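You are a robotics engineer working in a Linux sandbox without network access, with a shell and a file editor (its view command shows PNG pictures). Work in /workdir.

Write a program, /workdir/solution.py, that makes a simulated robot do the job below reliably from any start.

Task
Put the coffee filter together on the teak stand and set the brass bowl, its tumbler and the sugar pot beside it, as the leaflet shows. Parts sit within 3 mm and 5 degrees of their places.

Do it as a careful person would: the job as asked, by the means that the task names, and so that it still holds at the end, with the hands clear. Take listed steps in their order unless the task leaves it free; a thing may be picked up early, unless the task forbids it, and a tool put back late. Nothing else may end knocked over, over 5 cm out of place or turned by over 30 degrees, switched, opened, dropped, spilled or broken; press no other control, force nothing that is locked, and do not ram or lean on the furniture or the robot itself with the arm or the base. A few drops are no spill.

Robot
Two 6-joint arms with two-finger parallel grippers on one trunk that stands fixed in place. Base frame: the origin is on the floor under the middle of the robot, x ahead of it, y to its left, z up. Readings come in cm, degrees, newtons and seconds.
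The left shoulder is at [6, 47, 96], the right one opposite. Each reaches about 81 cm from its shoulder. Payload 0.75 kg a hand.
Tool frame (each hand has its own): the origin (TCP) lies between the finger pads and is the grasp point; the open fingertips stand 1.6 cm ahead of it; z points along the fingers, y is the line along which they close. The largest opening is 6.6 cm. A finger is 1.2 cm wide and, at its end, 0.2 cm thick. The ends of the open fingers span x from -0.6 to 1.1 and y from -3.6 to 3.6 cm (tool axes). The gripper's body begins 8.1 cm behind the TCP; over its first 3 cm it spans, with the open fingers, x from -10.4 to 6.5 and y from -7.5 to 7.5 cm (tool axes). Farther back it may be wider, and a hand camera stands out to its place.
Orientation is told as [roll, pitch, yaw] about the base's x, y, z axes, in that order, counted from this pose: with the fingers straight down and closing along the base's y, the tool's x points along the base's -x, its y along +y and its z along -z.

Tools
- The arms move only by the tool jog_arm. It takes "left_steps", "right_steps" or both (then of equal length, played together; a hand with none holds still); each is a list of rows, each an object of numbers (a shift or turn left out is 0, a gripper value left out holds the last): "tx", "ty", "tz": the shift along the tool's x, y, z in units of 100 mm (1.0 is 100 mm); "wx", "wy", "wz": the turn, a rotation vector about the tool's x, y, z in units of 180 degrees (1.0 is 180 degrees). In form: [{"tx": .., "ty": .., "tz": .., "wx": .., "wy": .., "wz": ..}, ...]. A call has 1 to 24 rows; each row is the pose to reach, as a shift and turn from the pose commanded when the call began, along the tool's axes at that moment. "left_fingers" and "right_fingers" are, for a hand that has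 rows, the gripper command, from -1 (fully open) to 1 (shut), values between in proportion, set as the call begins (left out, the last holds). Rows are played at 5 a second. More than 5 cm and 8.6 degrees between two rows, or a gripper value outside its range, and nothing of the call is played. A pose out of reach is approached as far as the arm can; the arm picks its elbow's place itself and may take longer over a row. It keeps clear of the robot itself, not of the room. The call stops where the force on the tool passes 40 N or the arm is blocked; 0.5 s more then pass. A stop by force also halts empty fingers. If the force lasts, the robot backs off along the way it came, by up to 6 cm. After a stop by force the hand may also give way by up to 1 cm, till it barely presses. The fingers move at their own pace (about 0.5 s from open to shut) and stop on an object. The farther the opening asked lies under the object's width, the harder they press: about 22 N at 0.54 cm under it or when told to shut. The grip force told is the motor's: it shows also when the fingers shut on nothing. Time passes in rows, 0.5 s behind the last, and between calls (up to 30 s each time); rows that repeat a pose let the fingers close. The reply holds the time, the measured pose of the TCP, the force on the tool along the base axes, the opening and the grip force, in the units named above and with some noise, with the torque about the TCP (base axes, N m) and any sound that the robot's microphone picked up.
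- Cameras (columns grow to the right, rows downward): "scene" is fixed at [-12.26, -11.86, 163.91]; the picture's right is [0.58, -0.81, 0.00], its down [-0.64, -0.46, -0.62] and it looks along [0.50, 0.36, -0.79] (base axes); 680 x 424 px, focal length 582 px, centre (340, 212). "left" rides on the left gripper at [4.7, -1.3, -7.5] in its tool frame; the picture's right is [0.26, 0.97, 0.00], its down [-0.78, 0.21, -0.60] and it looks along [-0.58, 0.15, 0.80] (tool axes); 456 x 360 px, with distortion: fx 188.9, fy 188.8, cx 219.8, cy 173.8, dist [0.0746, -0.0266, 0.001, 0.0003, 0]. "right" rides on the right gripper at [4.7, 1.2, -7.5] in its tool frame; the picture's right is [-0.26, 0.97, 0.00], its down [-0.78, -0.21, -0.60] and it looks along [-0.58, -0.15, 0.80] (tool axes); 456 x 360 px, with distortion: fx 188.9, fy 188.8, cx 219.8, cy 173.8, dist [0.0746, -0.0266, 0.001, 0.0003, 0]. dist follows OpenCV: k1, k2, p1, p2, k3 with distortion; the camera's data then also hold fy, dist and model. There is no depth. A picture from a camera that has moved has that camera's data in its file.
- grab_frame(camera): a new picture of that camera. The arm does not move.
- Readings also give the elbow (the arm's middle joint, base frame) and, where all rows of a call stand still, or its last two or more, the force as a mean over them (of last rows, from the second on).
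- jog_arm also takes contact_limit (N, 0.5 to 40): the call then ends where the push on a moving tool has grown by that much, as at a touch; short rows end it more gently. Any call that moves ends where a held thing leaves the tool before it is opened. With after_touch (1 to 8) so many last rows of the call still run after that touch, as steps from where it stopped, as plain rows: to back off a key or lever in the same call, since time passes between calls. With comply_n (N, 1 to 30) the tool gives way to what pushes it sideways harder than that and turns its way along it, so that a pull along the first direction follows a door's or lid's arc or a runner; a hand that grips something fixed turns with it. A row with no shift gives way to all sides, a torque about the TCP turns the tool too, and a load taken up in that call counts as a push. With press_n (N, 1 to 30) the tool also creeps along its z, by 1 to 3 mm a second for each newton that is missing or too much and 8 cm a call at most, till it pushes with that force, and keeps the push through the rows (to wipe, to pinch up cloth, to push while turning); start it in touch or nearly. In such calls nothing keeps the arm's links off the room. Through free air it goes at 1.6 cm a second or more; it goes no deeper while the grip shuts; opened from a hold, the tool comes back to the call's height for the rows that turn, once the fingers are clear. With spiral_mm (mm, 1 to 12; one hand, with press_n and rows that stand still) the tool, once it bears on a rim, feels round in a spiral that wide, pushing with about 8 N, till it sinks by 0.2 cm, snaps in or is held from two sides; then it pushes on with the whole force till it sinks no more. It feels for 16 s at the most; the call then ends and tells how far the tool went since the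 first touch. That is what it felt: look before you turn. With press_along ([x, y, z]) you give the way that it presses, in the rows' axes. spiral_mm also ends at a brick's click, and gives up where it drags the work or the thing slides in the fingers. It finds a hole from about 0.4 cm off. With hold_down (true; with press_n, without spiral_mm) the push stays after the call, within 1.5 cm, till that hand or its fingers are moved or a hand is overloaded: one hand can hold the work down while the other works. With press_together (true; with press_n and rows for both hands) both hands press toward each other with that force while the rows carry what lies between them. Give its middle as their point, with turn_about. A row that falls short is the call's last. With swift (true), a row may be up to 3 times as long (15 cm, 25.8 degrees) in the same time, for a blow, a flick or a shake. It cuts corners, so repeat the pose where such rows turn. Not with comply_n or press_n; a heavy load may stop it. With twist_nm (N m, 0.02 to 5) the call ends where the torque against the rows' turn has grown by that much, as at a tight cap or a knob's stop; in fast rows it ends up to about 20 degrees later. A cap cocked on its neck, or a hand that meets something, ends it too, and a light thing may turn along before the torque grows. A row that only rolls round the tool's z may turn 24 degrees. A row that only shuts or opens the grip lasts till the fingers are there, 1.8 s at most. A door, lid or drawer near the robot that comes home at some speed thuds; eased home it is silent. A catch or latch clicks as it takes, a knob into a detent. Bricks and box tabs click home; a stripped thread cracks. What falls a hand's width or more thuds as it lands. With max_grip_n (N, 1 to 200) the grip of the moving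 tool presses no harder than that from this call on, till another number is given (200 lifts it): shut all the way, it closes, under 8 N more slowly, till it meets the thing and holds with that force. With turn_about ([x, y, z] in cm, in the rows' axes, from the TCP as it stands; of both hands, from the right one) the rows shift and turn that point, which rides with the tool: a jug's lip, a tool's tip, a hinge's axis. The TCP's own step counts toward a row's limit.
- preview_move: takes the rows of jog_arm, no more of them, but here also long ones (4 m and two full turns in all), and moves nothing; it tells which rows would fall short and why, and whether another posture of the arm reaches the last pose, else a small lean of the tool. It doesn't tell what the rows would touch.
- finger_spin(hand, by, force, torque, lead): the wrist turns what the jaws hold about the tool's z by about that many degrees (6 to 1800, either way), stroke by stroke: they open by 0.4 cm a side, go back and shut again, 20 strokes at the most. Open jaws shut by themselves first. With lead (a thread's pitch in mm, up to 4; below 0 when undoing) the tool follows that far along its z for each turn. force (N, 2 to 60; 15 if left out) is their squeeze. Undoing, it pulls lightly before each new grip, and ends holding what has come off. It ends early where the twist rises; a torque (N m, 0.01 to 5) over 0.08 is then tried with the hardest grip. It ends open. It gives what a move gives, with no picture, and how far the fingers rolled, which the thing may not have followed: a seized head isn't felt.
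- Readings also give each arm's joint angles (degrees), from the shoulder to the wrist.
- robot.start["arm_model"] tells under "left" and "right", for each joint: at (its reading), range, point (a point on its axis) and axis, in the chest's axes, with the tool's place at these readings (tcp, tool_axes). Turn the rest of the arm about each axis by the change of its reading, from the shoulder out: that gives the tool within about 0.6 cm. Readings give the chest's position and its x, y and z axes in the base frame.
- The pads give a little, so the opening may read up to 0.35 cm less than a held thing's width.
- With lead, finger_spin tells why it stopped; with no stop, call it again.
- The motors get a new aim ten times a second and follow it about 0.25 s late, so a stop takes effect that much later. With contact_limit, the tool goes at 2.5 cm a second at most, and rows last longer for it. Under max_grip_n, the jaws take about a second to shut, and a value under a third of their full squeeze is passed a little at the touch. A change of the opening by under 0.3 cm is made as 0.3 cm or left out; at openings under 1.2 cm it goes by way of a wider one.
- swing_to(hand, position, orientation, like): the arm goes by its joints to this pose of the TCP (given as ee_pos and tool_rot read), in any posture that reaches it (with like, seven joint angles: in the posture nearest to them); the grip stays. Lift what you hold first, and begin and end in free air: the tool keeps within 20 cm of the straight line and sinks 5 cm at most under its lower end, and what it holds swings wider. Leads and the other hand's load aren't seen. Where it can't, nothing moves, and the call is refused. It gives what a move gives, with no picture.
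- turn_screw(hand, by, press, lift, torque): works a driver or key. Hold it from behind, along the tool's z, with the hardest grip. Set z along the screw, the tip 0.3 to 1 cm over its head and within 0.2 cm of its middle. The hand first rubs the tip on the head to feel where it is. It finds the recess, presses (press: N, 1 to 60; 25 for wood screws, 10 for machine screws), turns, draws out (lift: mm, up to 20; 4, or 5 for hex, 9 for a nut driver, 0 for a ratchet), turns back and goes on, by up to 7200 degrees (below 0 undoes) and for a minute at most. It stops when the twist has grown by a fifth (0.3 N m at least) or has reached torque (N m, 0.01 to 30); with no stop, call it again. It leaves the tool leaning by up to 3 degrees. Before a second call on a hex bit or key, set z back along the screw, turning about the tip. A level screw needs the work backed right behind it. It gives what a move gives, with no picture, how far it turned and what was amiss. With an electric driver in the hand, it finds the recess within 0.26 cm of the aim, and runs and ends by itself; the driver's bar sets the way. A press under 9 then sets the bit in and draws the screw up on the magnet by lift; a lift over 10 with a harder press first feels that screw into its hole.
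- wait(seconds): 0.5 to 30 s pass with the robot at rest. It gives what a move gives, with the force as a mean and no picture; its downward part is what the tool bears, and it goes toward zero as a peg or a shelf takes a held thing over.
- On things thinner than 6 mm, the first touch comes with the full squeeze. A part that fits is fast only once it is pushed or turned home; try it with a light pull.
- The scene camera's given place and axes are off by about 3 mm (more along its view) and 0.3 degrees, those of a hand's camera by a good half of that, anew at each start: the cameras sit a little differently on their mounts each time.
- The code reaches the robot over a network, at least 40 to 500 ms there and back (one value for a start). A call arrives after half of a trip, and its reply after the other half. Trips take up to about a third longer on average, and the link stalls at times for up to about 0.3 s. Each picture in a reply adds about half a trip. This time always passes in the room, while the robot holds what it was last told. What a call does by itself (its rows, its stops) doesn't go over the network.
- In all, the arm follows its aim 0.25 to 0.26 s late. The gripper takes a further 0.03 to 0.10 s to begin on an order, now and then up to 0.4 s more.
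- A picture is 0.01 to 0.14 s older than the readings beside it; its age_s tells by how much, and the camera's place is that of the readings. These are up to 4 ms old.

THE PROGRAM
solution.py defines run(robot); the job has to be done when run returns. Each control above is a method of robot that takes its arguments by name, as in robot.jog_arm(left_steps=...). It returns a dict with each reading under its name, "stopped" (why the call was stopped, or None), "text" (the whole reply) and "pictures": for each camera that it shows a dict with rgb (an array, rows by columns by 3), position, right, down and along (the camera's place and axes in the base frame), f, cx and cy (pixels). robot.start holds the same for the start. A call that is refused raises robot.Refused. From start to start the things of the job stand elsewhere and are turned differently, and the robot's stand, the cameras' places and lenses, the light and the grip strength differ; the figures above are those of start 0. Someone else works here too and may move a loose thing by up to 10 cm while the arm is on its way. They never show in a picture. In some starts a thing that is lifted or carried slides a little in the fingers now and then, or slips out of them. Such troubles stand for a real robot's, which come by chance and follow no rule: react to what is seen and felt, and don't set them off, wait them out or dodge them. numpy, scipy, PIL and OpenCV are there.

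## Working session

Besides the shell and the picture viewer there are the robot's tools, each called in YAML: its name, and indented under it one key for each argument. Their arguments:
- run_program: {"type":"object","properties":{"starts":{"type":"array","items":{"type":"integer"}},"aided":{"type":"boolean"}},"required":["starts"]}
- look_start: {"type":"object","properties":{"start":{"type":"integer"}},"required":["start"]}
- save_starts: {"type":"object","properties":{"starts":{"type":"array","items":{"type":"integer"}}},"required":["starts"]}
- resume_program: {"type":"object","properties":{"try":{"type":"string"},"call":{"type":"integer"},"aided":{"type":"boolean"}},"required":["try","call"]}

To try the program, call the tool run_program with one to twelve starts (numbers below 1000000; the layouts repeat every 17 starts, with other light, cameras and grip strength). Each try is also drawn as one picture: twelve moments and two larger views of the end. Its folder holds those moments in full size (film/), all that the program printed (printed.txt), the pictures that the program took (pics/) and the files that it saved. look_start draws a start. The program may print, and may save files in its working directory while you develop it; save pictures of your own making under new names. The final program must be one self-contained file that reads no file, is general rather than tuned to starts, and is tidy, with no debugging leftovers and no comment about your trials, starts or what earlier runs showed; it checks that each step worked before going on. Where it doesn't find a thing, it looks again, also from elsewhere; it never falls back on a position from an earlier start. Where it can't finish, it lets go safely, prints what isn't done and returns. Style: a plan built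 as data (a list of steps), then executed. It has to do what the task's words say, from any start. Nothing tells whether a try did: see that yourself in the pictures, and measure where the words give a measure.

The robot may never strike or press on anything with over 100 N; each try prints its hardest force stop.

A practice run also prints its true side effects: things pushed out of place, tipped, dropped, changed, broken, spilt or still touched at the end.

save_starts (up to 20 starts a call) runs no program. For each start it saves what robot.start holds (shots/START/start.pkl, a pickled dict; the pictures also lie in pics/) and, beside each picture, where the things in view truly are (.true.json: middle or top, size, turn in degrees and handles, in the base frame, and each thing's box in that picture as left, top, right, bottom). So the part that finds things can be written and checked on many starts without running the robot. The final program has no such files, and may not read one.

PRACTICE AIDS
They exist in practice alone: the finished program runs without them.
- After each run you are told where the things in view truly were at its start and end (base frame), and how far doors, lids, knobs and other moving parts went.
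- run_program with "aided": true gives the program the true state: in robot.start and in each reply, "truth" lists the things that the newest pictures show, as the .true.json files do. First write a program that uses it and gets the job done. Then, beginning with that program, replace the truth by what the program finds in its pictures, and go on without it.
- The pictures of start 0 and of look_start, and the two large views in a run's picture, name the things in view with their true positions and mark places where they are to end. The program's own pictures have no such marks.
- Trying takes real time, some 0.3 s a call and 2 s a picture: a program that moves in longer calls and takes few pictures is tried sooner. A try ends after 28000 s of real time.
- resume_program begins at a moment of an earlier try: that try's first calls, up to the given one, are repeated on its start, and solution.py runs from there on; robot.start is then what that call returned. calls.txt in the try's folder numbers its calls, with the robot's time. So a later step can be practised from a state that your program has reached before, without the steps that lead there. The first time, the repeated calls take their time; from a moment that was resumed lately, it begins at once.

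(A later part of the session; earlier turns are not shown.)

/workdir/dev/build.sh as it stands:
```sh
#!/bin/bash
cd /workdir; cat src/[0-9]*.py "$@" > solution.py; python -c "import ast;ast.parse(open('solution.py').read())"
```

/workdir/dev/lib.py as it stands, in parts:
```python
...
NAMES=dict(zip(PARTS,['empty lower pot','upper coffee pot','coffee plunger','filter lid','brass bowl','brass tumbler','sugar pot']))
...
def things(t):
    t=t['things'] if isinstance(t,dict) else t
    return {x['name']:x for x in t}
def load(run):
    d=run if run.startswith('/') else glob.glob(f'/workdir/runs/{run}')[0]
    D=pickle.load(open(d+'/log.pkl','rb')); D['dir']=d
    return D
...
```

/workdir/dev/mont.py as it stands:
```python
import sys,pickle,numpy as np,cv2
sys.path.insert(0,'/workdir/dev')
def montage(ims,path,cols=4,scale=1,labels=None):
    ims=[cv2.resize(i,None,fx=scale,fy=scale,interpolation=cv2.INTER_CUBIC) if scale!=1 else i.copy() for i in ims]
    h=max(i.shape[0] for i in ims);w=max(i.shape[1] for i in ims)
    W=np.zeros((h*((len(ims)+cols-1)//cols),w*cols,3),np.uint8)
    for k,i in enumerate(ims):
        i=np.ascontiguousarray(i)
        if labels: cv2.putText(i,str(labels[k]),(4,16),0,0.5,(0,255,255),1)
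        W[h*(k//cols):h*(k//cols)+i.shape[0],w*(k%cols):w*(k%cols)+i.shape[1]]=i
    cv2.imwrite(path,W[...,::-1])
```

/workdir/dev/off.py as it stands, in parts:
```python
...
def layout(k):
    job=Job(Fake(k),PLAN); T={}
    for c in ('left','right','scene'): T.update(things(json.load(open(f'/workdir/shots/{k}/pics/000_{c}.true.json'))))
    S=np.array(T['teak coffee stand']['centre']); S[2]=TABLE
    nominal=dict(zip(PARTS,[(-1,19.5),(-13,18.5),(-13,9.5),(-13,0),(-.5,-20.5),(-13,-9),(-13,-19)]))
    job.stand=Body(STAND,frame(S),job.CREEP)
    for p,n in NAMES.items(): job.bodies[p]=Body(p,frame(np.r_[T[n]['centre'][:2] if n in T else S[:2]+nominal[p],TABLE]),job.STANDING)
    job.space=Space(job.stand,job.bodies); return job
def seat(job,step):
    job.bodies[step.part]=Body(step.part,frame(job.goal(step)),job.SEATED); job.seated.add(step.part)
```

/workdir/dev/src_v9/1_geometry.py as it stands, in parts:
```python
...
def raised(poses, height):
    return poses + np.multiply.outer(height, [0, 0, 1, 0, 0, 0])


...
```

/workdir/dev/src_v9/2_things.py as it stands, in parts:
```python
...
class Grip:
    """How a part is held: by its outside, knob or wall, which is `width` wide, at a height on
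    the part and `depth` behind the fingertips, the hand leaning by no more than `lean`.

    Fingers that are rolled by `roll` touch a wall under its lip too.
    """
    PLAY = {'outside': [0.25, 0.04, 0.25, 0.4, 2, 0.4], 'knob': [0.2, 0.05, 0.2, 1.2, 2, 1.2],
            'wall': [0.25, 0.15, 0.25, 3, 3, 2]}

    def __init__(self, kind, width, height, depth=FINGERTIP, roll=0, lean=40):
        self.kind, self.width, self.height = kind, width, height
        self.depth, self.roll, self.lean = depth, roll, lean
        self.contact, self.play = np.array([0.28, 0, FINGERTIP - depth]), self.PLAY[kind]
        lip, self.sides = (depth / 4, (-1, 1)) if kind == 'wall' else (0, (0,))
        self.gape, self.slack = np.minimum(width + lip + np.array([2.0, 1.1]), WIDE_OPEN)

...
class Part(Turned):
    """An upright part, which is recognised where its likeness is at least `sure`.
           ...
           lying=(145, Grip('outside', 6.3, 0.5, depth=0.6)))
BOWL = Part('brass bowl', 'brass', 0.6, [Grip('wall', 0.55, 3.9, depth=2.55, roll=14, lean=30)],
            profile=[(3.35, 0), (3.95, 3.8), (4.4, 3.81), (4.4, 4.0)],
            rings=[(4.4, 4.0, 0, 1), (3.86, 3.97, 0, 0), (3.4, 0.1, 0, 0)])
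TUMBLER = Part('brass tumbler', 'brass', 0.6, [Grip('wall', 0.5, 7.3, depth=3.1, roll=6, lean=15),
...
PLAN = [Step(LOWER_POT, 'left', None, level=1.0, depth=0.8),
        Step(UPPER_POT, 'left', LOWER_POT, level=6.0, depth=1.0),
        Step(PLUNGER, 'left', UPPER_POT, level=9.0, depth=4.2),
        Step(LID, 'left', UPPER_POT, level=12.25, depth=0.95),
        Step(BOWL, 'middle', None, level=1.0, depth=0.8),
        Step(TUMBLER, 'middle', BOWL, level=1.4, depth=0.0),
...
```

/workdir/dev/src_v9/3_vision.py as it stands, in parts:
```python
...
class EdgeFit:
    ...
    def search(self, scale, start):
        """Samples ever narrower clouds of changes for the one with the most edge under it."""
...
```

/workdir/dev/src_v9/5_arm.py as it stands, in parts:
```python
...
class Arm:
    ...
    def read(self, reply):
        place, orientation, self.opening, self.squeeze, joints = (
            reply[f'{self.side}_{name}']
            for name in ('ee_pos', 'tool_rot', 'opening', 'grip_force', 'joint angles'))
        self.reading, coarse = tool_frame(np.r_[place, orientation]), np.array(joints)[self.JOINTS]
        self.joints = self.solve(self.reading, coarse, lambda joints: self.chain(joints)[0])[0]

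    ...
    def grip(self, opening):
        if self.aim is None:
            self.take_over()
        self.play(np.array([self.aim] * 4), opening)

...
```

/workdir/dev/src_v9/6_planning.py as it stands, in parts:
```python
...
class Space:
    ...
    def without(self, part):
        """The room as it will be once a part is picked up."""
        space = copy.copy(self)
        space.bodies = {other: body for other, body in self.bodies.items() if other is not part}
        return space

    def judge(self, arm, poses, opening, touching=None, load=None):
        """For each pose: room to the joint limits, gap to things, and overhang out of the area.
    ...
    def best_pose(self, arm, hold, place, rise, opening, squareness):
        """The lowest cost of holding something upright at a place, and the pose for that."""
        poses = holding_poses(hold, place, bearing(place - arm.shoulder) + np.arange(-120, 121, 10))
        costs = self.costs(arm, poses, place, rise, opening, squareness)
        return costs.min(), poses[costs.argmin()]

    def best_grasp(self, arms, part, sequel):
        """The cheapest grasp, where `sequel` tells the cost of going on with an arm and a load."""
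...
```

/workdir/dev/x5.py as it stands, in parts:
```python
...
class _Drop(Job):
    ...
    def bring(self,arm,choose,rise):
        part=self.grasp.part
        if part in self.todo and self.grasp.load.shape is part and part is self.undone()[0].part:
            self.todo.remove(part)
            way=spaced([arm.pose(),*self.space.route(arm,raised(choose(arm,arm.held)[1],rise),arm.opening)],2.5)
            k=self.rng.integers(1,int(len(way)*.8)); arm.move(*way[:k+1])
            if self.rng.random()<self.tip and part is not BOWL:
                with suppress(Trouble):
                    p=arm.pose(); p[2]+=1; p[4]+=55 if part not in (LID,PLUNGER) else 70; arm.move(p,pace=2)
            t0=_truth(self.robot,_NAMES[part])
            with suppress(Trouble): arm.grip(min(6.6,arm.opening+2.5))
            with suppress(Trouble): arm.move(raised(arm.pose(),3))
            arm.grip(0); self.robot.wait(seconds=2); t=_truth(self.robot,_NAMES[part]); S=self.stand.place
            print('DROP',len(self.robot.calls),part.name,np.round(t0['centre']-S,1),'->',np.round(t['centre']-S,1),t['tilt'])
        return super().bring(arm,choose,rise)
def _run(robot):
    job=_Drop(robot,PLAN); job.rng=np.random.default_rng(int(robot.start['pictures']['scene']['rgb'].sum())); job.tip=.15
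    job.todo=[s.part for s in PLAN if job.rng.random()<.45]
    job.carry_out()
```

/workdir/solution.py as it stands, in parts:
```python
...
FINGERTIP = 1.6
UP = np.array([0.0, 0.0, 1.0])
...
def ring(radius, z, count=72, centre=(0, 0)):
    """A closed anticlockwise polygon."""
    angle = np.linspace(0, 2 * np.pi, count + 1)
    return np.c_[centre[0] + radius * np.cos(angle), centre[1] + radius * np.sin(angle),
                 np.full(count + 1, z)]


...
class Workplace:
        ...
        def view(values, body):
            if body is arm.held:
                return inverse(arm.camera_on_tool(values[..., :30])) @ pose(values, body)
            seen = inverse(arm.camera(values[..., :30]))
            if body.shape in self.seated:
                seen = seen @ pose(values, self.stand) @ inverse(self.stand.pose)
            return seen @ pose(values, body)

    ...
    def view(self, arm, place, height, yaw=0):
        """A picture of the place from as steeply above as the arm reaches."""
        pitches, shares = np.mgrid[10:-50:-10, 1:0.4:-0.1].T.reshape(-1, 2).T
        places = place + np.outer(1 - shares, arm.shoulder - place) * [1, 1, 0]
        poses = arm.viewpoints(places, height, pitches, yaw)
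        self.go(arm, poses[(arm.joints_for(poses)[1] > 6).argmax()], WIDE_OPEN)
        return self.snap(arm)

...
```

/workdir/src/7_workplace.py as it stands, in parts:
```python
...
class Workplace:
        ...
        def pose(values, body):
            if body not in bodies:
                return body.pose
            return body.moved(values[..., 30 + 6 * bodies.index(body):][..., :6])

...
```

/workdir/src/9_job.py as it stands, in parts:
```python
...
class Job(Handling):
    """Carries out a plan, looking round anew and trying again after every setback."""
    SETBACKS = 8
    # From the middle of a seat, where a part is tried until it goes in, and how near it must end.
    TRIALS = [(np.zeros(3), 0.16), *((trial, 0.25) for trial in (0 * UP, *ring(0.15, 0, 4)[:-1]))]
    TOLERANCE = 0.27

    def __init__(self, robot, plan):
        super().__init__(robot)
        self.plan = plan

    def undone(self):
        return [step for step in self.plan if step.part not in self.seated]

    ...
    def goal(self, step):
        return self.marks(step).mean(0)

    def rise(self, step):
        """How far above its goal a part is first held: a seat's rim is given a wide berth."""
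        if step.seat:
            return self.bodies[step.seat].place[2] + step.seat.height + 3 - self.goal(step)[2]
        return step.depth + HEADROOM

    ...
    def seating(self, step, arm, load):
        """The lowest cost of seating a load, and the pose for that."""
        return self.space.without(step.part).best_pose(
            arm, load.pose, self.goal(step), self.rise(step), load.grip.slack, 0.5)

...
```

View /workdir/pics/crop.png

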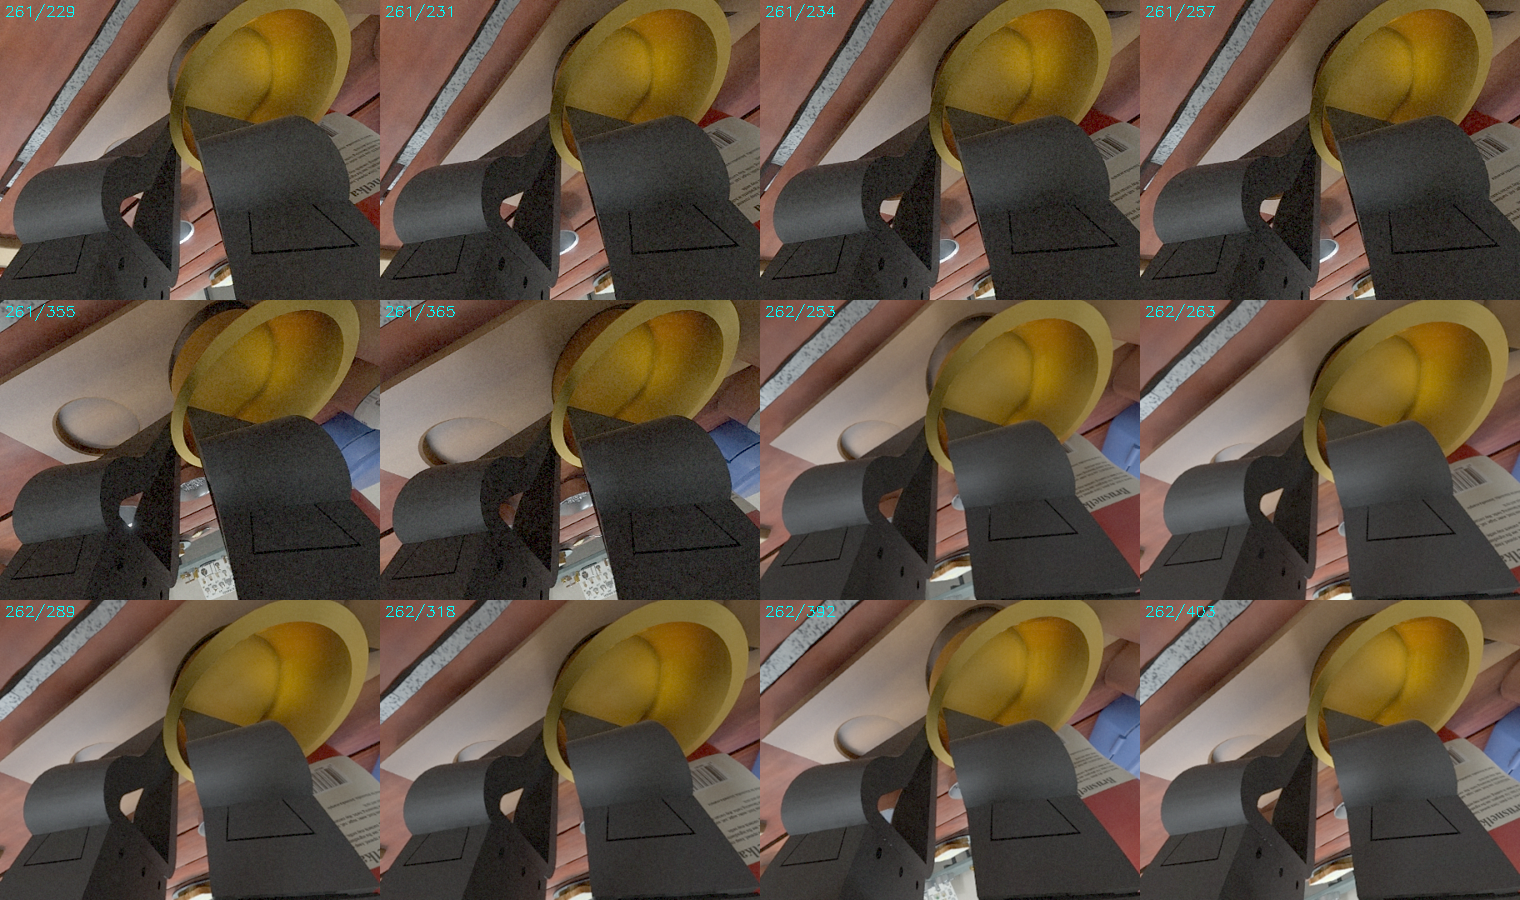

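```bash
cd /workdir && cat > dev/iu.py <<'E'
"""bowl and tumbler seatings: hand pose, stand points, measured against true"""
import os,re
from lib import *
Y={'brass bowl':0,'brass tumbler':0,'sugar pot':-9.6,'lower pot':9.6}
NM={p.name:n for p,n in NAMES.items()}
rows=[]
for pat in sys.argv[2:]:
  for d in sorted(glob.glob('/workdir/runs/'+pat)):
    try: D=load(d)
    except Exception: continue
    L=open(d+'/notes.txt').read().split('\n'); part=None
    for k,l in enumerate(L):
        g=re.match(r'(\d+) grasp (\D+?) [\d.-]+ (\w+)',l)
        if g: part,side=g[2],g[3]; n=0
        if part==sys.argv[1] and re.match(r'\d+ seat ',l) and 'off' in L[k+1]:
            i=int(l.split()[0]); v=[float(x) for x in re.findall(r'-?\d+\.?\d*(?:e-?\d+)?',L[k+1].split('off')[1])]
            st={}
            for c in D['calls'][:i]: st.update(things(c[2].get('truth') or []))
            tr=None
            if NM[part] in st and 'teak coffee stand' in st:
                tr=(np.array(st[NM[part]]['centre'])[:2]-st['teak coffee stand']['centre'][:2]-[0,Y[part]-.05]-v[:2]).round(2)
            r=[c[2] for c in D['calls'][:i] if side+'_tool_rot' in c[2]][-1]
            rows.append((side,round(r[side+'_tool_rot'][2]),np.round(r[side+'_tool_rot'][:2]).tolist(),d[-12:],n,re.search(r'teak +(\S+)',L[k-1])[1],v[:3],tr)); n+=1
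for r in sorted(rows,key=lambda r:r[:2]): print(*r)
E
python dev/iu.py 'brass bowl' '02[6-9]_*' '03*' '04*'
```

```text
left -21 [12.0, -10.0] 034_start241 0 0.54/72 [-0.1, -0.01, 0.07] [-0.   -0.04]
left -17 [16.0, -16.0] 036_start226 0 0.53/93 [0.05, 0.03, 0.01] [-0.05  0.02]
left -15 [15.0, -12.0] 036_start231 0 0.52/96 [-0.01, -0.04, 0.02] [ 0.01 -0.01]
left -14 [17.0, -10.0] 034_start222 0 0.45/88 [0.02, 0.06, 0.02] [-0.02 -0.11]
left -14 [17.0, -12.0] 038_start251 0 0.49/86 [-0.06, -0.0, -0.01] [0.06 0.05]
left -14 [14.0, -12.0] 040_start268 0 0.50/89 [-0.01, -0.03, 0.02] [ 0.01 -0.02]
left -13 [16.0, -11.0] 028_start217 0 0.49/94 [-0.03, 0.02, -0.01] None
left -12 [17.0, -14.0] s/027_start1 0 0.53/75 [0.11, -0.06, -0.03] [-0.11  0.01]
left -10 [20.0, -25.0] 028_start221 0 0.47/94 [0.03, 0.03, -0.06] None
left -8 [13.0, -13.0] 028_start212 0 0.53/92 [0.01, -0.0, 0.01] None
left -7 [17.0, -19.0] 029_start226 0 0.43/82 [0.05, 0.05, -0.08] None
left -6 [14.0, -13.0] 029_start229 0 0.53/86 [-0.02, -0.02, 0.01] None
left -6 [17.0, -21.0] 029_start231 0 0.43/98 [0.06, -0.02, -0.04] None
left -6 [22.0, -15.0] 035_start229 0 0.45/102 [-0.06, 0.02, 0.01] [-0.04  0.03]
left -5 [18.0, -24.0] 029_start222 0 0.51/74 [0.09, -0.07, 0.11] None
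left -4 [15.0, -20.0] 028_start214 0 0.48/93 [0.02, -0.0, -0.03] None
left -4 [13.0, -19.0] 029_start224 0 0.50/94 [0.12, -0.09, 0.4] None
left -4 [13.0, -18.0] 029_start224 1 0.51/82 [-0.07, 0.01, 0.01] None
left -4 [13.0, -19.0] 030_start224 0 0.51/95 [0.12, -0.09, 0.4] [-0.02  0.04]
left -4 [13.0, -18.0] 030_start224 1 0.49/87 [-0.07, 0.01, 0.03] [-0.03  0.04]
left -4 [13.0, -19.0] 031_start224 0 0.47/92 [0.08, -0.03, 0.01] [-0.08 -0.02]
left -3 [15.0, -17.0] 029_start223 0 0.53/101 [0.04, 0.0, -0.08] None
left -2 [13.0, -14.0] 028_start216 0 0.48/86 [0.09, -0.03, -0.07] None
left -2 [10.0, -12.0] 029_start233 0 0.52/75 [-0.05, 0.04, -0.0] None
left 0 [13.0, -19.0] 033_start241 0 0.42/75 [0.04, -0.01, -0.06] [-0.14 -0.04]
right -32 [15.0, -0.0] 028_start218 0 0.64/32 [-0.04, -0.0, -0.01] None
right -30 [14.0, 0.0] 031_start228 0 0.69/33 [0.01, 0.03, 0.13] [-0.01 -0.08]
right -30 [14.0, -0.0] 040_start262 0 0.66/34 [-0.0, 0.02, -0.01] [ 0.   -0.07]
right -29 [14.0, -1.0] 030_start228 0 0.68/32 [0.02, 0.13, -0.01] [-0.02 -0.08]
right -28 [15.0, -8.0] 029_start225 0 0.70/34 [-0.04, -0.0, 0.09] None
right -28 [14.0, -6.0] 030_start225 0 0.66/31 [0.09, 0.06, 0.03] [0.01 0.09]
right -22 [13.0, -8.0] 033_start236 0 0.60/36 [0.05, 0.04, 0.31] [0.05 0.01]
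right -22 [13.0, -8.0] 033_start236 1 0.63/38 [0.08, 0.11, 0.35] [ 0.02 -0.06]
right -22 [13.0, -8.0] 033_start236 2 0.61/35 [0.11, 0.21, 0.62] [-0.11 -0.16]
right -22 [13.0, -8.0] 033_start236 3 0.66/42 [0.15, 0.18, 0.77] [-0.05 -0.03]
right -22 [13.0, -8.0] 033_start236 4 0.66/33 [-0.06, -0.16, 0.08] [-0.04  0.31]
right -21 [13.0, -8.0] 028_start219 0 0.64/33 [-0.06, 0.02, 0.02] None
right -20 [16.0, -9.0] 031_start227 0 0.69/58 [-0.05, 0.07, 0.09] [-0.05 -0.12]
right -19 [15.0, -10.0] 028_start211 0 0.66/65 [0.12, 0.19, 0.04] None
right -19 [15.0, -10.0] 028_start211 1 0.64/61 [-0.0, 0.05, 0.02] None
right -19 [15.0, -9.0] 029_start228 0 0.66/55 [-0.04, 0.07, 0.04] None
right -19 [15.0, -10.0] 030_start211 0 0.63/64 [0.1, 0.2, 0.05] [ 0.   -0.05]
right -19 [15.0, -10.0] 030_start211 1 0.63/60 [-0.03, 0.17, 0.07] [ 0.03 -0.12]
right -18 [15.0, -9.0] 028_start210 0 0.62/56 [-0.05, 0.03, 0.21] None
right -15 [17.0, -19.0] 038_start249 0 0.52/65 [-0.05, 0.04, 0.04] [-0.05 -0.09]
right -10 [14.0, -13.0] 029_start227 0 0.53/65 [-0.05, 0.02, 0.07] None
right -8 [15.0, -18.0] /027_start11 0 0.54/75 [0.03, 0.08, 0.06] [-0.03 -0.03]
right -2 [15.0, -31.0] 028_start220 0 0.55/62 [-0.02, -0.0, -0.05] None
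right -2 [14.0, -30.0] 038_start254 0 0.55/64 [-0.03, 0.09, 0.19] [ 0.03 -0.04]
right -2 [14.0, -28.0] 040_start271 0 0.61/75 [0.12, 0.17, 0.64] [ 0.08 -0.02]
right -2 [14.0, -28.0] 040_start271 1 0.56/62 [0.07, 0.08, 0.1] [ 0.03 -0.13]
right -1 [23.0, -25.0] s/027_start9 0 0.50/53 [0.06, 0.1, 0.02] [-0.16  0.05]
right -1 [24.0, -25.0] 028_start213 0 0.58/66 [-0.04, 0.16, 0.07] None
right -1 [23.0, -24.0] 028_start213 1 0.58/67 [0.09, 0.09, 0.1] None
right -1 [23.0, -25.0] 029_start230 0 0.52/63 [-0.06, 0.03, 0.02] None
right -1 [23.0, -25.0] 031_start230 0 0.51/65 [-0.05, 0.07, 0.04] [-0.05 -0.02]
right 3 [17.0, -25.0] 028_start215 0 0.51/66 [0.12, 0.01, -0.05] None
right 5 [17.0, -24.0] 029_start232 0 0.51/55 [0.03, 0.08, -0.06] None
right 5 [18.0, -25.0] 035_start232 0 0.51/56 [0.08, 0.08, 0.06] [-0.08 -0.13]
```

```bash
cd /workdir && for p in 'sugar pot' 'brass tumbler' 'lower pot'; do echo $p; python dev/iu.py "$p" '027_*' '03*' '04*' | grep -v None | cut -c1-100; done; cat dev/off.py
```

```text
sugar pot
left -41 [3.0, -15.0] 038_start251 0 0.60/52 [0.12, -0.03, 0.01] [-0.02 -0.02]
left 0 [2.0, -21.0] s/027_start1 0 0.62/64 [0.01, 0.01, -0.0] [-0.01 -0.06]
left 5 [1.0, -22.0] 036_start226 0 0.56/73 [-0.03, -0.03, 0.02] [ 0.03 -0.02]
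left 7 [-1.0, -33.0] 036_start231 0 0.56/72 [0.0, 0.08, -0.04] [ 0.   -0.03]
left 8 [1.0, -18.0] 038_start251 0 0.56/70 [-0.11, 0.09, 0.0] [0.11 0.06]
left 8 [0.0, -19.0] 040_start268 0 0.53/73 [0.03, -0.03, 0.03] [0.07 0.08]
left 12 [-2.0, -20.0] 033_start241 0 0.54/72 [-0.04, -0.01, 0.01] [0.04 0.06]
left 12 [-2.0, -20.0] 034_start241 0 0.51/69 [-0.14, 0.01, 0.02] [0.04 0.04]
left 26 [0.0, -14.0] 035_start229 0 0.62/89 [0.31, 0.24, -0.38] [-0.41 -0.09]
left 26 [0.0, -14.0] 035_start229 1 0.59/89 [0.34, 0.15, -0.36] [-0.44 -0.1 ]
left 26 [0.0, -14.0] 035_start229 2 0.60/90 [0.43, 0.19, -0.37] [-0.53 -0.14]
left 26 [0.0, -14.0] 035_start229 0 0.55/92 [0.04, 0.06, -0.17] [-0.34  0.09]
left 27 [0.0, -14.0] 035_start229 3 0.65/91 [0.28, 0.2, -0.21] [-0.48 -0.05]
left 27 [-0.0, -14.0] 035_start229 4 0.61/86 [0.02, -0.09, 0.31] [-0.12  0.14]
left 27 [0.0, -15.0] 035_start229 5 0.60/93 [0.35, 0.21, -0.37] [-0.55 -0.06]
left 28 [-1.0, -14.0] 030_start224 0 0.66/101 [-0.04, 0.07, -0.06] [-0.06  0.08]
left 29 [-1.0, -14.0] 031_start224 0 0.67/100 [0.04, 0.01, -0.06] [-0.14  0.04]
right 5 [5.0, -20.0] s/027_start9 0 0.61/59 [-0.07, -0.01, 0.01] [-0.03  0.06]
right 6 [0.0, -21.0] /027_start11 0 0.65/68 [-0.12, 0.0, -0.0] [ 0.02 -0.05]
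right 9 [0.0, -21.0] 038_start249 0 0.66/59 [-0.11, 0.05, 0.01] [0.01 0.  ]
right 10 [0.0, -22.0] 035_start232 0 0.65/53 [0.08, 0.07, -0.02] [-0.08 -0.02]
right 21 [-5.0, -20.0] 038_start254 0 0.66/59 [0.18, 0.05, 0.17] [-0.08  0.  ]
right 21 [-5.0, -20.0] 038_start254 1 0.69/57 [0.04, 0.04, -0.06] [-0.14  0.01]
right 23 [1.0, -16.0] 031_start227 0 0.58/68 [0.02, 0.15, 0.0] [-0.02  0.  ]
right 23 [-6.0, -26.0] 040_start271 0 0.65/58 [-0.11, -0.04, -0.0] [ 0.11 -0.01]
right 24 [0.0, -16.0] 031_start228 0 0.60/70 [0.0, 0.01, 0.01] [0.   0.04]
right 24 [0.0, -16.0] 040_start262 0 0.57/73 [0.04, -0.02, 0.02] [-0.04 -0.03]
right 25 [1.0, -16.0] 030_start211 0 0.61/72 [0.04, 0.1, 0.01] [-0.04 -0.05]
right 25 [0.0, -16.0] 030_start228 0 0.66/72 [0.14, 0.08, 0.02] [ 0.06 -0.03]
right 25 [0.0, -16.0] 030_start228 1 0.62/71 [-0.11, -0.02, 0.02] [ 0.11 -0.03]
right 25 [5.0, -16.0] 031_start230 0 0.58/81 [0.06, 0.15, 0.01] [0.04 0.  ]
right 25 [5.0, -16.0] 031_start230 1 0.57/83 [0.07, 0.12, 0.01] [0.03 0.03]
right 26 [-1.0, -18.0] 030_start225 0 0.62/70 [0.03, 0.06, 0.01] [-0.03 -0.01]
right 33 [-3.0, -16.0] 033_start236 0 0.57/72 [0.03, 0.19, 0.01] [0.07 0.06]
right 33 [-4.0, -16.0] 033_start236 1 0.61/67 [0.12, -0.05, 0.02] [-0.02  0.  ]
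brass tumbler
left -35 [6.0, 1.0] 040_start268 1 0.67/88 [-0.0, -0.01, 0.01] [-0.1   0.06]
left -34 [7.0, -1.0] 030_start224 0 0.69/85 [0.04, -0.08, 0.03] [-0.04  0.03]
left -34 [7.0, -1.0] 031_start224 0 0.71/85 [0.02, -0.04, 0.03] [-0.02 -0.01]
left -34 [7.0, -1.0] 036_start231 0 0.62/97 [-0.0, -0.01, 0.02] [-0.1   0.06]
left -34 [5.0, -1.0] 038_start251 0 0.64/85 [0.06, -0.05, 0.03] [0.04 0.1 ]
left -34 [6.0, 1.0] 040_start268 0 0.67/90 [0.12, -0.2, 0.01] [-0.12  0.05]
left -31 [7.0, -2.0] 033_start241 0 0.66/86 [0.12, -0.17, 0.03] [-0.02  0.12]
left -31 [7.0, -1.0] 033_start241 1 0.68/86 [0.07, -0.05, 0.02] [-0.07  0.1 ]
left -27 [10.0, -10.0] 036_start226 0 0.58/105 [0.07, -0.13, 0.0] [-0.07 -0.02]
left -26 [6.0, -2.0] s/027_start9 0 0.61/92 [-0.05, 0.01, 0.03] [-0.05  0.04]
left -22 [9.0, -8.0] s/027_start1 0 0.56/97 [0.04, -0.03, -0.03] [-0.04 -0.02]
left -21 [7.0, -8.0] 034_start241 0 0.58/98 [-0.09, -0.06, -0.01] [-0.01  0.01]
left -20 [7.0, -7.0] 031_start230 0 0.53/85 [0.09, 0.01, -0.04] [-0.09 -0.06]
left -16 [8.0, -8.0] 035_start229 0 0.54/115 [0.13, -0.08, 0.03] [-0.13  0.03]
left -16 [8.0, -8.0] 035_start229 1 0.55/116 [-0.07, 0.02, 0.01] [-0.03 -0.07]
left 26 [-12.0, -23.0] /027_start11 0 0.65/73 [0.1, 0.0, -0.01] [-0.1   0.05]
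left 27 [-13.0, -25.0] 035_start232 0 0.61/71 [-0.06, -0.02, -0.03] [ 0.06 -0.03]
left 27 [-12.0, -25.0] 038_start249 0 0.64/72 [-0.01, -0.15, 0.0] [0.01 0.  ]
left 41 [-17.0, -15.0] 038_start254 0 0.59/67 [0.15, -0.12, -0.01] [-0.05  0.17]
left 41 [-16.0, -15.0] 038_start254 1 0.59/69 [0.04, -0.09, -0.01] [-0.04  0.14]
left 41 [-18.0, -15.0] 040_start271 0 0.59/73 [0.03, 0.04, -0.01] [-0.03  0.01]
right -30 [8.0, -4.0] 031_start227 0 0.73/71 [0.09, 0.0, 0.02] [-0.09 -0.05]
right -29 [9.0, -6.0] 030_start211 0 0.70/78 [0.02, 0.11, -0.02] [-0.02 -0.06]
right -29 [9.0, -8.0] 030_start225 0 0.72/73 [0.1, 0.13, -0.01] [ 0.   -0.08]
right -29 [10.0, -8.0] 030_start225 1 0.75/73 [0.35, 0.44, 0.07] [-0.05 -0.09]
right -29 [9.0, -8.0] 030_start225 2 0.76/73 [-0.09, -0.05, 0.01] [-0.01  0.  ]
right -29 [9.0, -8.0] 030_start225 3 0.72/72 [0.12, 0.18, -0.01] [-0.02 -0.03]
right -29 [9.0, -5.0] 030_start228 0 0.73/73 [0.06, 0.13, -0.01] [ 0.04 -0.08]
right -29 [9.0, -5.0] 031_start228 0 0.75/74 [0.04, -0.02, 0.01] [-0.04 -0.03]
right -29 [10.0, -9.0] 040_start262 0 0.65/79 [0.12, 0.21, 0.11] [-0.02 -0.06]
right -29 [9.0, -9.0] 040_start262 1 0.68/78 [-0.03, -0.07, 0.21] [ 0.03 -0.08]
right -22 [7.0, -12.0] 033_start236 0 0.73/76 [0.04, 0.03, 0.03] [-0.04  0.02]
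right -5 [16.0, -29.0] 035_start232 0 0.58/80 [0.17, 0.1, 0.0] [-0.07 -0.05]
right -5 [16.0, -29.0] 035_start232 1 0.60/84 [0.02, 0.01, -0.01] [-0.02 -0.06]
lower pot
left -21 [-2.0, -16.0] 033_start241 0 0.56/74 [0.14, -0.04, -0.08] [-0.24  0.09]
left -9 [4.0, -35.0] /027_start11 0 0.55/88 [0.1, 0.09, -0.01] [-0.1   0.06]
left -7 [2.0, -26.0] 035_start232 0 0.58/66 [0.08, -0.09, 0.01] [-0.08  0.04]
left -7 [2.0, -25.0] 038_start249 0 0.56/71 [-0.01, -0.01, 0.02] [0.01 0.06]
left -6 [0.0, -23.0] 035_start231 0 0.49/68 [0.18, -0.08, -0.01] [-0.18  0.03]
left -6 [0.0, -23.0] 035_start231 1 0.44/65 [0.03, 0.02, -0.02] [-0.23  0.03]
left -4 [3.0, -29.0] 030_start211 0 0.56/92 [0.01, -0.05, -0.03] [-0.11  0.1 ]
left -4 [3.0, -30.0] 030_start228 0 0.55/83 [0.27, -0.01, -0.11] [-0.37  0.06]
left -4 [3.0, -30.0] 030_start228 1 0.55/78 [0.07, 0.05, -0.01] [-0.27  0.  ]
left -4 [3.0, -30.0] 031_start228 0 0.50/84 [0.19, -0.08, 0.39] [-0.09  0.03]
left -4 [3.0, -30.0] 031_start228 1 0.56/78 [0.12, 0.04, -0.01] [-0.12  0.01]
left -4 [3.0, -30.0] 040_start262 0 0.50/83 [0.06, 0.01, -0.04] [-0.16  0.04]
left -3 [5.0, -26.0] s/027_start1 0 0.58/75 [0.01, -0.03, 0.01] [-0.01  0.08]
left -1 [0.0, -18.0] 031_start230 1 0.54/55 [0.06, -0.08, 0.03] [-0.06  0.03]
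left 0 [-3.0, -21.0] /027_start14 0 0.51/55 [0.03, 0.02, -0.04] [-0.23  0.03]
left 0 [-2.0, -20.0] 031_start227 0 0.52/72 [0.1, 0.08, -0.04] [-0.1   0.07]
left 0 [0.0, -18.0] 031_start230 0 0.54/57 [0.16, -0.02, 0.03] [-0.06  0.07]
left 2 [-2.0, -29.0] 030_start225 0 0.56/81 [0.1, -0.1, 0.0] [-0.1   0.05]
left 2 [1.0, -27.0] 035_start226 0 0.48/78 [0.11, -0.08, 0.07] [-0.01  0.03]
left 2 [2.0, -27.0] 036_start226 0 0.49/77 [0.06, -0.0, 0.07] [-0.06  0.05]
left 3 [0.0, -19.0] s/027_start9 0 0.54/62 [0.08, -0.08, -0.05] [-0.18  0.03]
left 3 [-4.0, -25.0] 033_start236 0 0.46/70 [0.15, -0.07, 0.03] [-0.15  0.02]
left 3 [-3.0, -24.0] 033_start236 1 0.50/68 [-0.06, 0.06, 0.04] [-0.04 -0.01]
left 3 [-1.0, -26.0] 035_start229 0 0.50/72 [0.17, -0.08, -0.02] [-0.17  0.03]
left 3 [-1.0, -26.0] 035_start229 1 0.47/73 [0.03, 0.04, -0.03] [-0.23  0.01]
left 5 [2.0, -29.0] 040_start268 0 0.51/85 [0.1, 0.07, -0.05] [-0.2   0.08]
left 6 [2.0, -29.0] 038_start251 0 0.57/77 [-0.02, 0.04, -0.0] [-0.08  0.11]
left 8 [0.0, -25.0] s/027_start8 0 0.54/85 [-0.04, -0.03, 0.07] [-0.06 -0.02]
left 9 [-2.0, -25.0] 034_start241 0 0.46/76 [0.1, -0.07, 0.02] [-0.1   0.02]
left 9 [-2.0, -20.0] 040_start261 0 0.46/77 [0.04, 0.06, -0.01] [-0.14  0.09]
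left 10 [-6.0, -33.0] 038_start254 0 0.58/86 [0.0, -0.0, -0.02] [-0.1   0.05]
left 10 [-5.0, -28.0] 040_start271 0 0.53/88 [0.21, -0.08, -0.01] [-0.21  0.03]
left 10 [-6.0, -29.0] 040_start271 1 0.52/87 [0.19, -0.03, 0.05] [-0.19 -0.02]
left 14 [-1.0, -33.0] 036_start231 0 0.45/81 [0.08, 0.03, 0.01] [-0.08  0.02]
left 16 [-2.0, -30.0] 030_start224 0 0.56/81 [-0.04, -0.02, -0.0] [-0.06  0.07]
left 16 [-2.0, -30.0] 031_start224 0 0.55/81 [0.07, -0.06, -0.0] [0.03 0.01]
left 24 [2.0, -15.0] 034_start222 0 0.66/64 [0.0, 0.0, 0.0] [-0.1   0.05]
left 31 [-0.0, -13.0] s/027_start4 0 0.69/70 [0.09, 0.02, 0.0] [-0.09  0.03]
from lib import *
import time
class Fake:
    class Refused(Exception): pass
    def __init__(s,k): s.start=pickle.load(open(f'/workdir/shots/{k}/start.pkl','rb'))
def layout(k):
    job=Job(Fake(k),PLAN); T={}
    for c in ('left','right','scene'): T.update(things(json.load(open(f'/workdir/shots/{k}/pics/000_{c}.true.json'))))
    S=np.array(T['teak coffee stand']['centre']); S[2]=TABLE
    nominal=dict(zip(PARTS,[(-1,19.5),(-13,18.5),(-13,9.5),(-13,0),(-.5,-20.5),(-13,-9),(-13,-19)]))
    job.stand=Body(STAND,frame(S),job.CREEP)
    for p,n in NAMES.items(): job.bodies[p]=Body(p,frame(np.r_[T[n]['centre'][:2] if n in T else S[:2]+nominal[p],TABLE]),job.STANDING)
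    job.space=Space(job.stand,job.bodies); return job
def seat(job,step):
    job.bodies[step.part]=Body(step.part,frame(job.goal(step)),job.SEATED); job.seated.add(step.part)
```

```bash
cd /workdir && cat > dev/iv.py <<'E'
from off import *
for k in (4,6,7,14,15,8,9,11,0,1):
    job=layout(k)
    for s in PLAN[:4]: seat(job,s)
    step=PLAN[4]; out=[]
    for sq in (0.5,3,8):
        def seq(arm,load): return job.space.without(BOWL).best_pose(arm,load.pose,job.goal(step),job.rise(step),load.grip.slack,sq)
        g=job.space.best_grasp(job.arms,BOWL,seq); c,pose=seq(g.arm,g.load)
        col=raised(pose[None],np.linspace([0],[job.rise(step)],3))
        room,gap,over=job.space.without(BOWL).judge(g.arm,col,g.load.grip.slack,job.goal(step))
        out.append(f'{g.arm.side[0]} {g.cost:.1f} {pose[3:].round()} gap {gap.min():.1f} over {over.max():.1f} room {room.min():.0f}')
    print(k,' | '.join(out),flush=True)
E
export OMP_NUM_THREADS=1 OPENBLAS_NUM_THREADS=1; python dev/iv.py
```

```text
4 r 1.7 [ 14. -10. -19.] gap 0.7 over 0.0 room 21 | r 1.9 [ 14. -15.  -9.] gap 0.8 over 0.0 room 22 | r 1.9 [ 14. -20.   1.] gap 0.9 over 0.0 room 23
6 r 1.8 [ 14. -10. -19.] gap 0.7 over 0.0 room 20 | r 1.9 [ 14. -15.  -9.] gap 0.8 over 0.0 room 22 | r 1.9 [ 14. -20.   1.] gap 0.9 over 0.0 room 23
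7 r 1.7 [ 14. -10. -19.] gap 0.7 over 0.0 room 21 | r 1.9 [ 14. -15.  -9.] gap 0.8 over 0.0 room 22 | r 1.9 [ 14. -20.   1.] gap 0.9 over 0.0 room 23
14 r 1.7 [ 14. -10. -19.] gap 0.7 over 0.0 room 21 | r 1.9 [ 14. -15.  -9.] gap 0.8 over 0.0 room 22 | r 1.9 [ 14. -20.   1.] gap 0.9 over 0.0 room 23
15 r 1.7 [ 14. -10. -19.] gap 0.7 over 0.0 room 21 | r 1.9 [ 14. -15.  -9.] gap 0.8 over 0.0 room 22 | r 1.9 [ 14. -20.   1.] gap 0.9 over 0.0 room 23
8 l 2.5 [ 14. -15. -11.] gap 0.8 over 0.0 room 21 | l 2.7 [ 14. -15. -11.] gap 0.8 over 0.0 room 21 | l 2.8 [ 14. -20.  -1.] gap 0.9 over 0.0 room 20
9 l 2.6 [ 14. -30.  -1.] gap 1.0 over 0.0 room 22 | l 2.6 [ 14. -30.  -1.] gap 1.0 over 0.0 room 22 | l 2.6 [ 14. -30.  -1.] gap 1.0 over 0.0 room 22
11 r 2.6 [ 14. -20.  -5.] gap 0.9 over 0.0 room 4 | r 2.7 [ 14. -20.  -5.] gap 0.9 over 0.0 room 4 | r 2.7 [ 14. -20.  -5.] gap 0.9 over 0.0 room 4
0 l 2.3 [ 14. -20.  -4.] gap 0.9 over 0.0 room 21 | l 2.3 [ 14. -20.  -4.] gap 0.9 over 0.0 room 21 | l 2.3 [ 14. -20.  -4.] gap 0.9 over 0.0 room 21
1 l 2.3 [ 14. -25.  -4.] gap 0.9 over 0.0 room 23 | l 2.3 [ 14. -25.  -4.] gap 0.9 over 0.0 room 23 | l 2.4 [ 14. -25.  -4.] gap 0.9 over 0.0 room 23
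```

```bash
cd /workdir && python - <<'E'
def sub(path,old,new):
    s=open(path).read(); assert s.count(old)==1,(path,old[:50],s.count(old)); open(path,'w').write(s.replace(old,new))
sub('src/2_things.py','''    Fingers that are rolled by `roll` touch a wall under its lip too.
''','''    Fingers that are rolled by `roll` touch a wall under its lip too.  `squareness` tells how much
    the hand needs to be square to the stand, so as to leave enough of it in view.
''')
sub('src/2_things.py','''    def __init__(self, kind, width, height, depth=FINGERTIP, roll=0, lean=40):
        self.kind, self.width, self.height = kind, width, height
        self.depth, self.roll, self.lean = depth, roll, lean
''','''    def __init__(self, kind, width, height, depth=FINGERTIP, roll=0, lean=40, squareness=0.5):
        self.kind, self.width, self.height = kind, width, height
        self.depth, self.roll, self.lean, self.squareness = depth, roll, lean, squareness
''')
sub('src/2_things.py','''BOWL = Part('brass bowl', 'brass', 0.6, [Grip('wall', 0.55, 3.9, depth=2.55, roll=14, lean=30)],
''','''BOWL = Part('brass bowl', 'brass', 0.6,
            [Grip('wall', 0.55, 3.9, depth=2.55, roll=14, lean=30, squareness=8)],
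''')
sub('src/9_job.py','''            arm, load.pose, self.goal(step), self.rise(step), load.grip.slack, 0.5)''','''            arm, load.pose, self.goal(step), self.rise(step), load.grip.slack, load.grip.squareness)''')
sub('src/9_job.py','''    TRIALS = [(np.zeros(3), 0.16), *((trial, 0.25) for trial in (0 * UP, *ring(0.15, 0, 4)[:-1]))]
''','''    TRIALS = [*((np.zeros(3), tolerance) for tolerance in (0.16, 0.2, 0.25)),
              *((trial, 0.25) for trial in ring(0.15, 0, 4)[:-1])]
''')
E
dev/final.sh && python dev/lint.py; awk 'length>100' solution.py; export OMP_NUM_THREADS=1 OPENBLAS_NUM_THREADS=1; time python dev/ia.py | cut -c1-150
```

```text
unused run
edges {'held', 'eye'}
hides {'margin', 'eye'}
edges {'held', 'eye'}
leans {'grip'}
edges {'held'}
edges {'held', 'eye'}
attrs never read set()
names never read {'_'}
triple blank 0 trailing 0
015_start11_216 sugar pot true tilt 90 [ -9.7 -14.4] missing 2 -> (91, np.float64(0.2)) 
015_start11_241 sugar pot true tilt 90 [ -9.7 -14.4] missing 2 -> (91, np.float64(0.2)) 
015_start11_266 sugar pot true tilt 90 [ -9.7 -14.4] missing 2 -> (88, np.float64(0.1)) 
015_start11_291 sugar pot true tilt 90 [ -9.7 -14.4] missing 2 -> (92, np.float64(0.1)) 
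015_start11_316 sugar pot true tilt 90 [ -9.7 -14.4] missing 2 -> (92, np.float64(0.2)) 
016_start111_106 upper pot true tilt 90 [-10.  20.] missing 2 -> (91, np.float64(0.3)) 
016_start111_137 upper pot true tilt 90 [-10.  20.] missing 2 -> (91, np.float64(0.3)) 
016_start111_168 upper pot true tilt 90 [-10.  20.] missing 2 -> (91, np.float64(0.3)) 
016_start111_199 upper pot true tilt 90 [-10.  20.] missing 2 -> (91, np.float64(0.3)) 
016_start111_230 upper pot true tilt 90 [-10.  20.] missing 2 -> (91, np.float64(0.2)) 
020_start11_112 lower pot true tilt 87 [ 2.  22.5] missing 2 -> (94, np.float64(0.3)) 
020_start11_50 lower pot true tilt 87 [ 2.  22.5] missing 2 -> (93, np.float64(0.3)) 
020_start11_81 lower pot true tilt 87 [ 2.  22.5] missing 2 -> (93, np.float64(0.3)) 
020_start1_117 lower pot true tilt 89 [-1.3 27.3] missing 2 -> (88, np.float64(0.1)) 
020_start1_51 lower pot true tilt 89 [-1.3 27.3] missing 2 -> (88, np.float64(0.2)) 
020_start1_84 lower pot true tilt 89 [-1.3 27.3] missing 2 -> (88, np.float64(0.2)) 
020_start2_189 brass tumbler true tilt 81 [-10.5 -14.3] missing 2 -> (82, np.float64(0.1)) 
020_start2_49 lower pot true tilt 90 [-2.2 22. ] missing 18 -> (89, np.float64(0.2)) 
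020_start4_136 plunger true tilt 117 [-15.4   8.1] missing 6 -> (118, np.float64(0.3)) 
020_start4_168 plunger true tilt 117 [-15.4   8.1] missing 7 -> (117, np.float64(0.3)) 
020_start4_200 plunger true tilt 117 [-15.4   8.1] missing 7 -> (116, np.float64(0.2)) 
020_start6_182 brass tumbler true tilt 35 [ 1.  -0.5] missing 1 -> (34, np.float64(0.1)) 
020_start6_49 lower pot true tilt 90 [-7.5 22.5] missing 3 -> (90, np.float64(0.1)) 
020_start8_80 upper pot true tilt 91 [-17.7  13.8] missing 2 -> (90, np.float64(1.5)) 
020_start9_111 lower pot true tilt 90 [-8.2 18.5] missing 2 -> (90, np.float64(0.3)) 
020_start9_81 lower pot true tilt 90 [-8.2 18.5] missing 2 -> (90, np.float64(0.3)) 
real	5m29.589s
user	5m27.672s
sys	0m1.207s
```

```bash
cd /workdir && sed -e 's/job.tip=.15/job.tip=1/' -e 's/job.todo=.*/job.todo=[UPPER_POT,[LOWER_POT,SUGAR_POT][int(job.rng.integers(2))]]/' -e 's/k=self.rng.integers(1,int(len(way)\*.8))/k=self.rng.integers(1,max(2,int(len(way)*.4)))/' -e 's/p\[4\]+=55 if/p[4]+=(45 if self.rng.random()<.7 else -35) if/' dev/x5.py > dev/x6.py && diff dev/x5.py dev/x6.py; dev/build.sh dev/logger.py dev/x6.py; cat dev/logger.py | head -40
```

```text
14c14
<             k=self.rng.integers(1,int(len(way)*.8)); arm.move(*way[:k+1])
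---
>             k=self.rng.integers(1,max(2,int(len(way)*.4))); arm.move(*way[:k+1])
17c17
<                     p=arm.pose(); p[2]+=1; p[4]+=55 if part not in (LID,PLUNGER) else 70; arm.move(p,pace=2)
---
>                     p=arm.pose(); p[2]+=1; p[4]+=(45 if self.rng.random()<.7 else -35) if part not in (LID,PLUNGER) else 70; arm.move(p,pace=2)
25,26c25,26
<     job=_Drop(robot,PLAN); job.rng=np.random.default_rng(int(robot.start['pictures']['scene']['rgb'].sum())); job.tip=.15
<     job.todo=[s.part for s in PLAN if job.rng.random()<.45]
---
>     job=_Drop(robot,PLAN); job.rng=np.random.default_rng(int(robot.start['pictures']['scene']['rgb'].sum())); job.tip=1
>     job.todo=[UPPER_POT,[LOWER_POT,SUGAR_POT][int(job.rng.integers(2))]]

import pickle as _pk, traceback as _tb
class _Log:
    def __init__(s, robot):
        s._r=robot; s.start=robot.start; s.Refused=robot.Refused; s.calls=[]
    def __getattr__(s, name):
        def call(**kw):
            try: r=getattr(s._r,name)(**kw)
            except s.Refused as e:
                s.calls.append((name,kw,{'refused':str(e)})); raise
            k=dict(r); k['pictures']={c:{a:b for a,b in p.items() if a!='rgb'} for c,p in r.get('pictures',{}).items()}
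            s.calls.append((name,kw,k)); return r
        return call
_run=run
def told(fits): return ' '.join(f'{shape.name[:5]} {fit.match:.2f}/{fit.count}' for shape, fit in fits.items())
_notes=[]; _LOG=[]
def note(*items): _notes.append(f'{len(_LOG[0].calls)} '+' '.join(str(np.round(i,2) if isinstance(i,(float,np.ndarray)) else i) for i in items))
np.set_printoptions(suppress=True,linewidth=200)
def run(robot):
    log=_Log(robot); _LOG.append(log)
    try: _run(log)
    except Exception: print(_tb.format_exc())
    finally: open('notes.txt','w').write('\n'.join(_notes)); _pk.dump(dict(start=robot.start,calls=log.calls),open('log.pkl','wb'))
```

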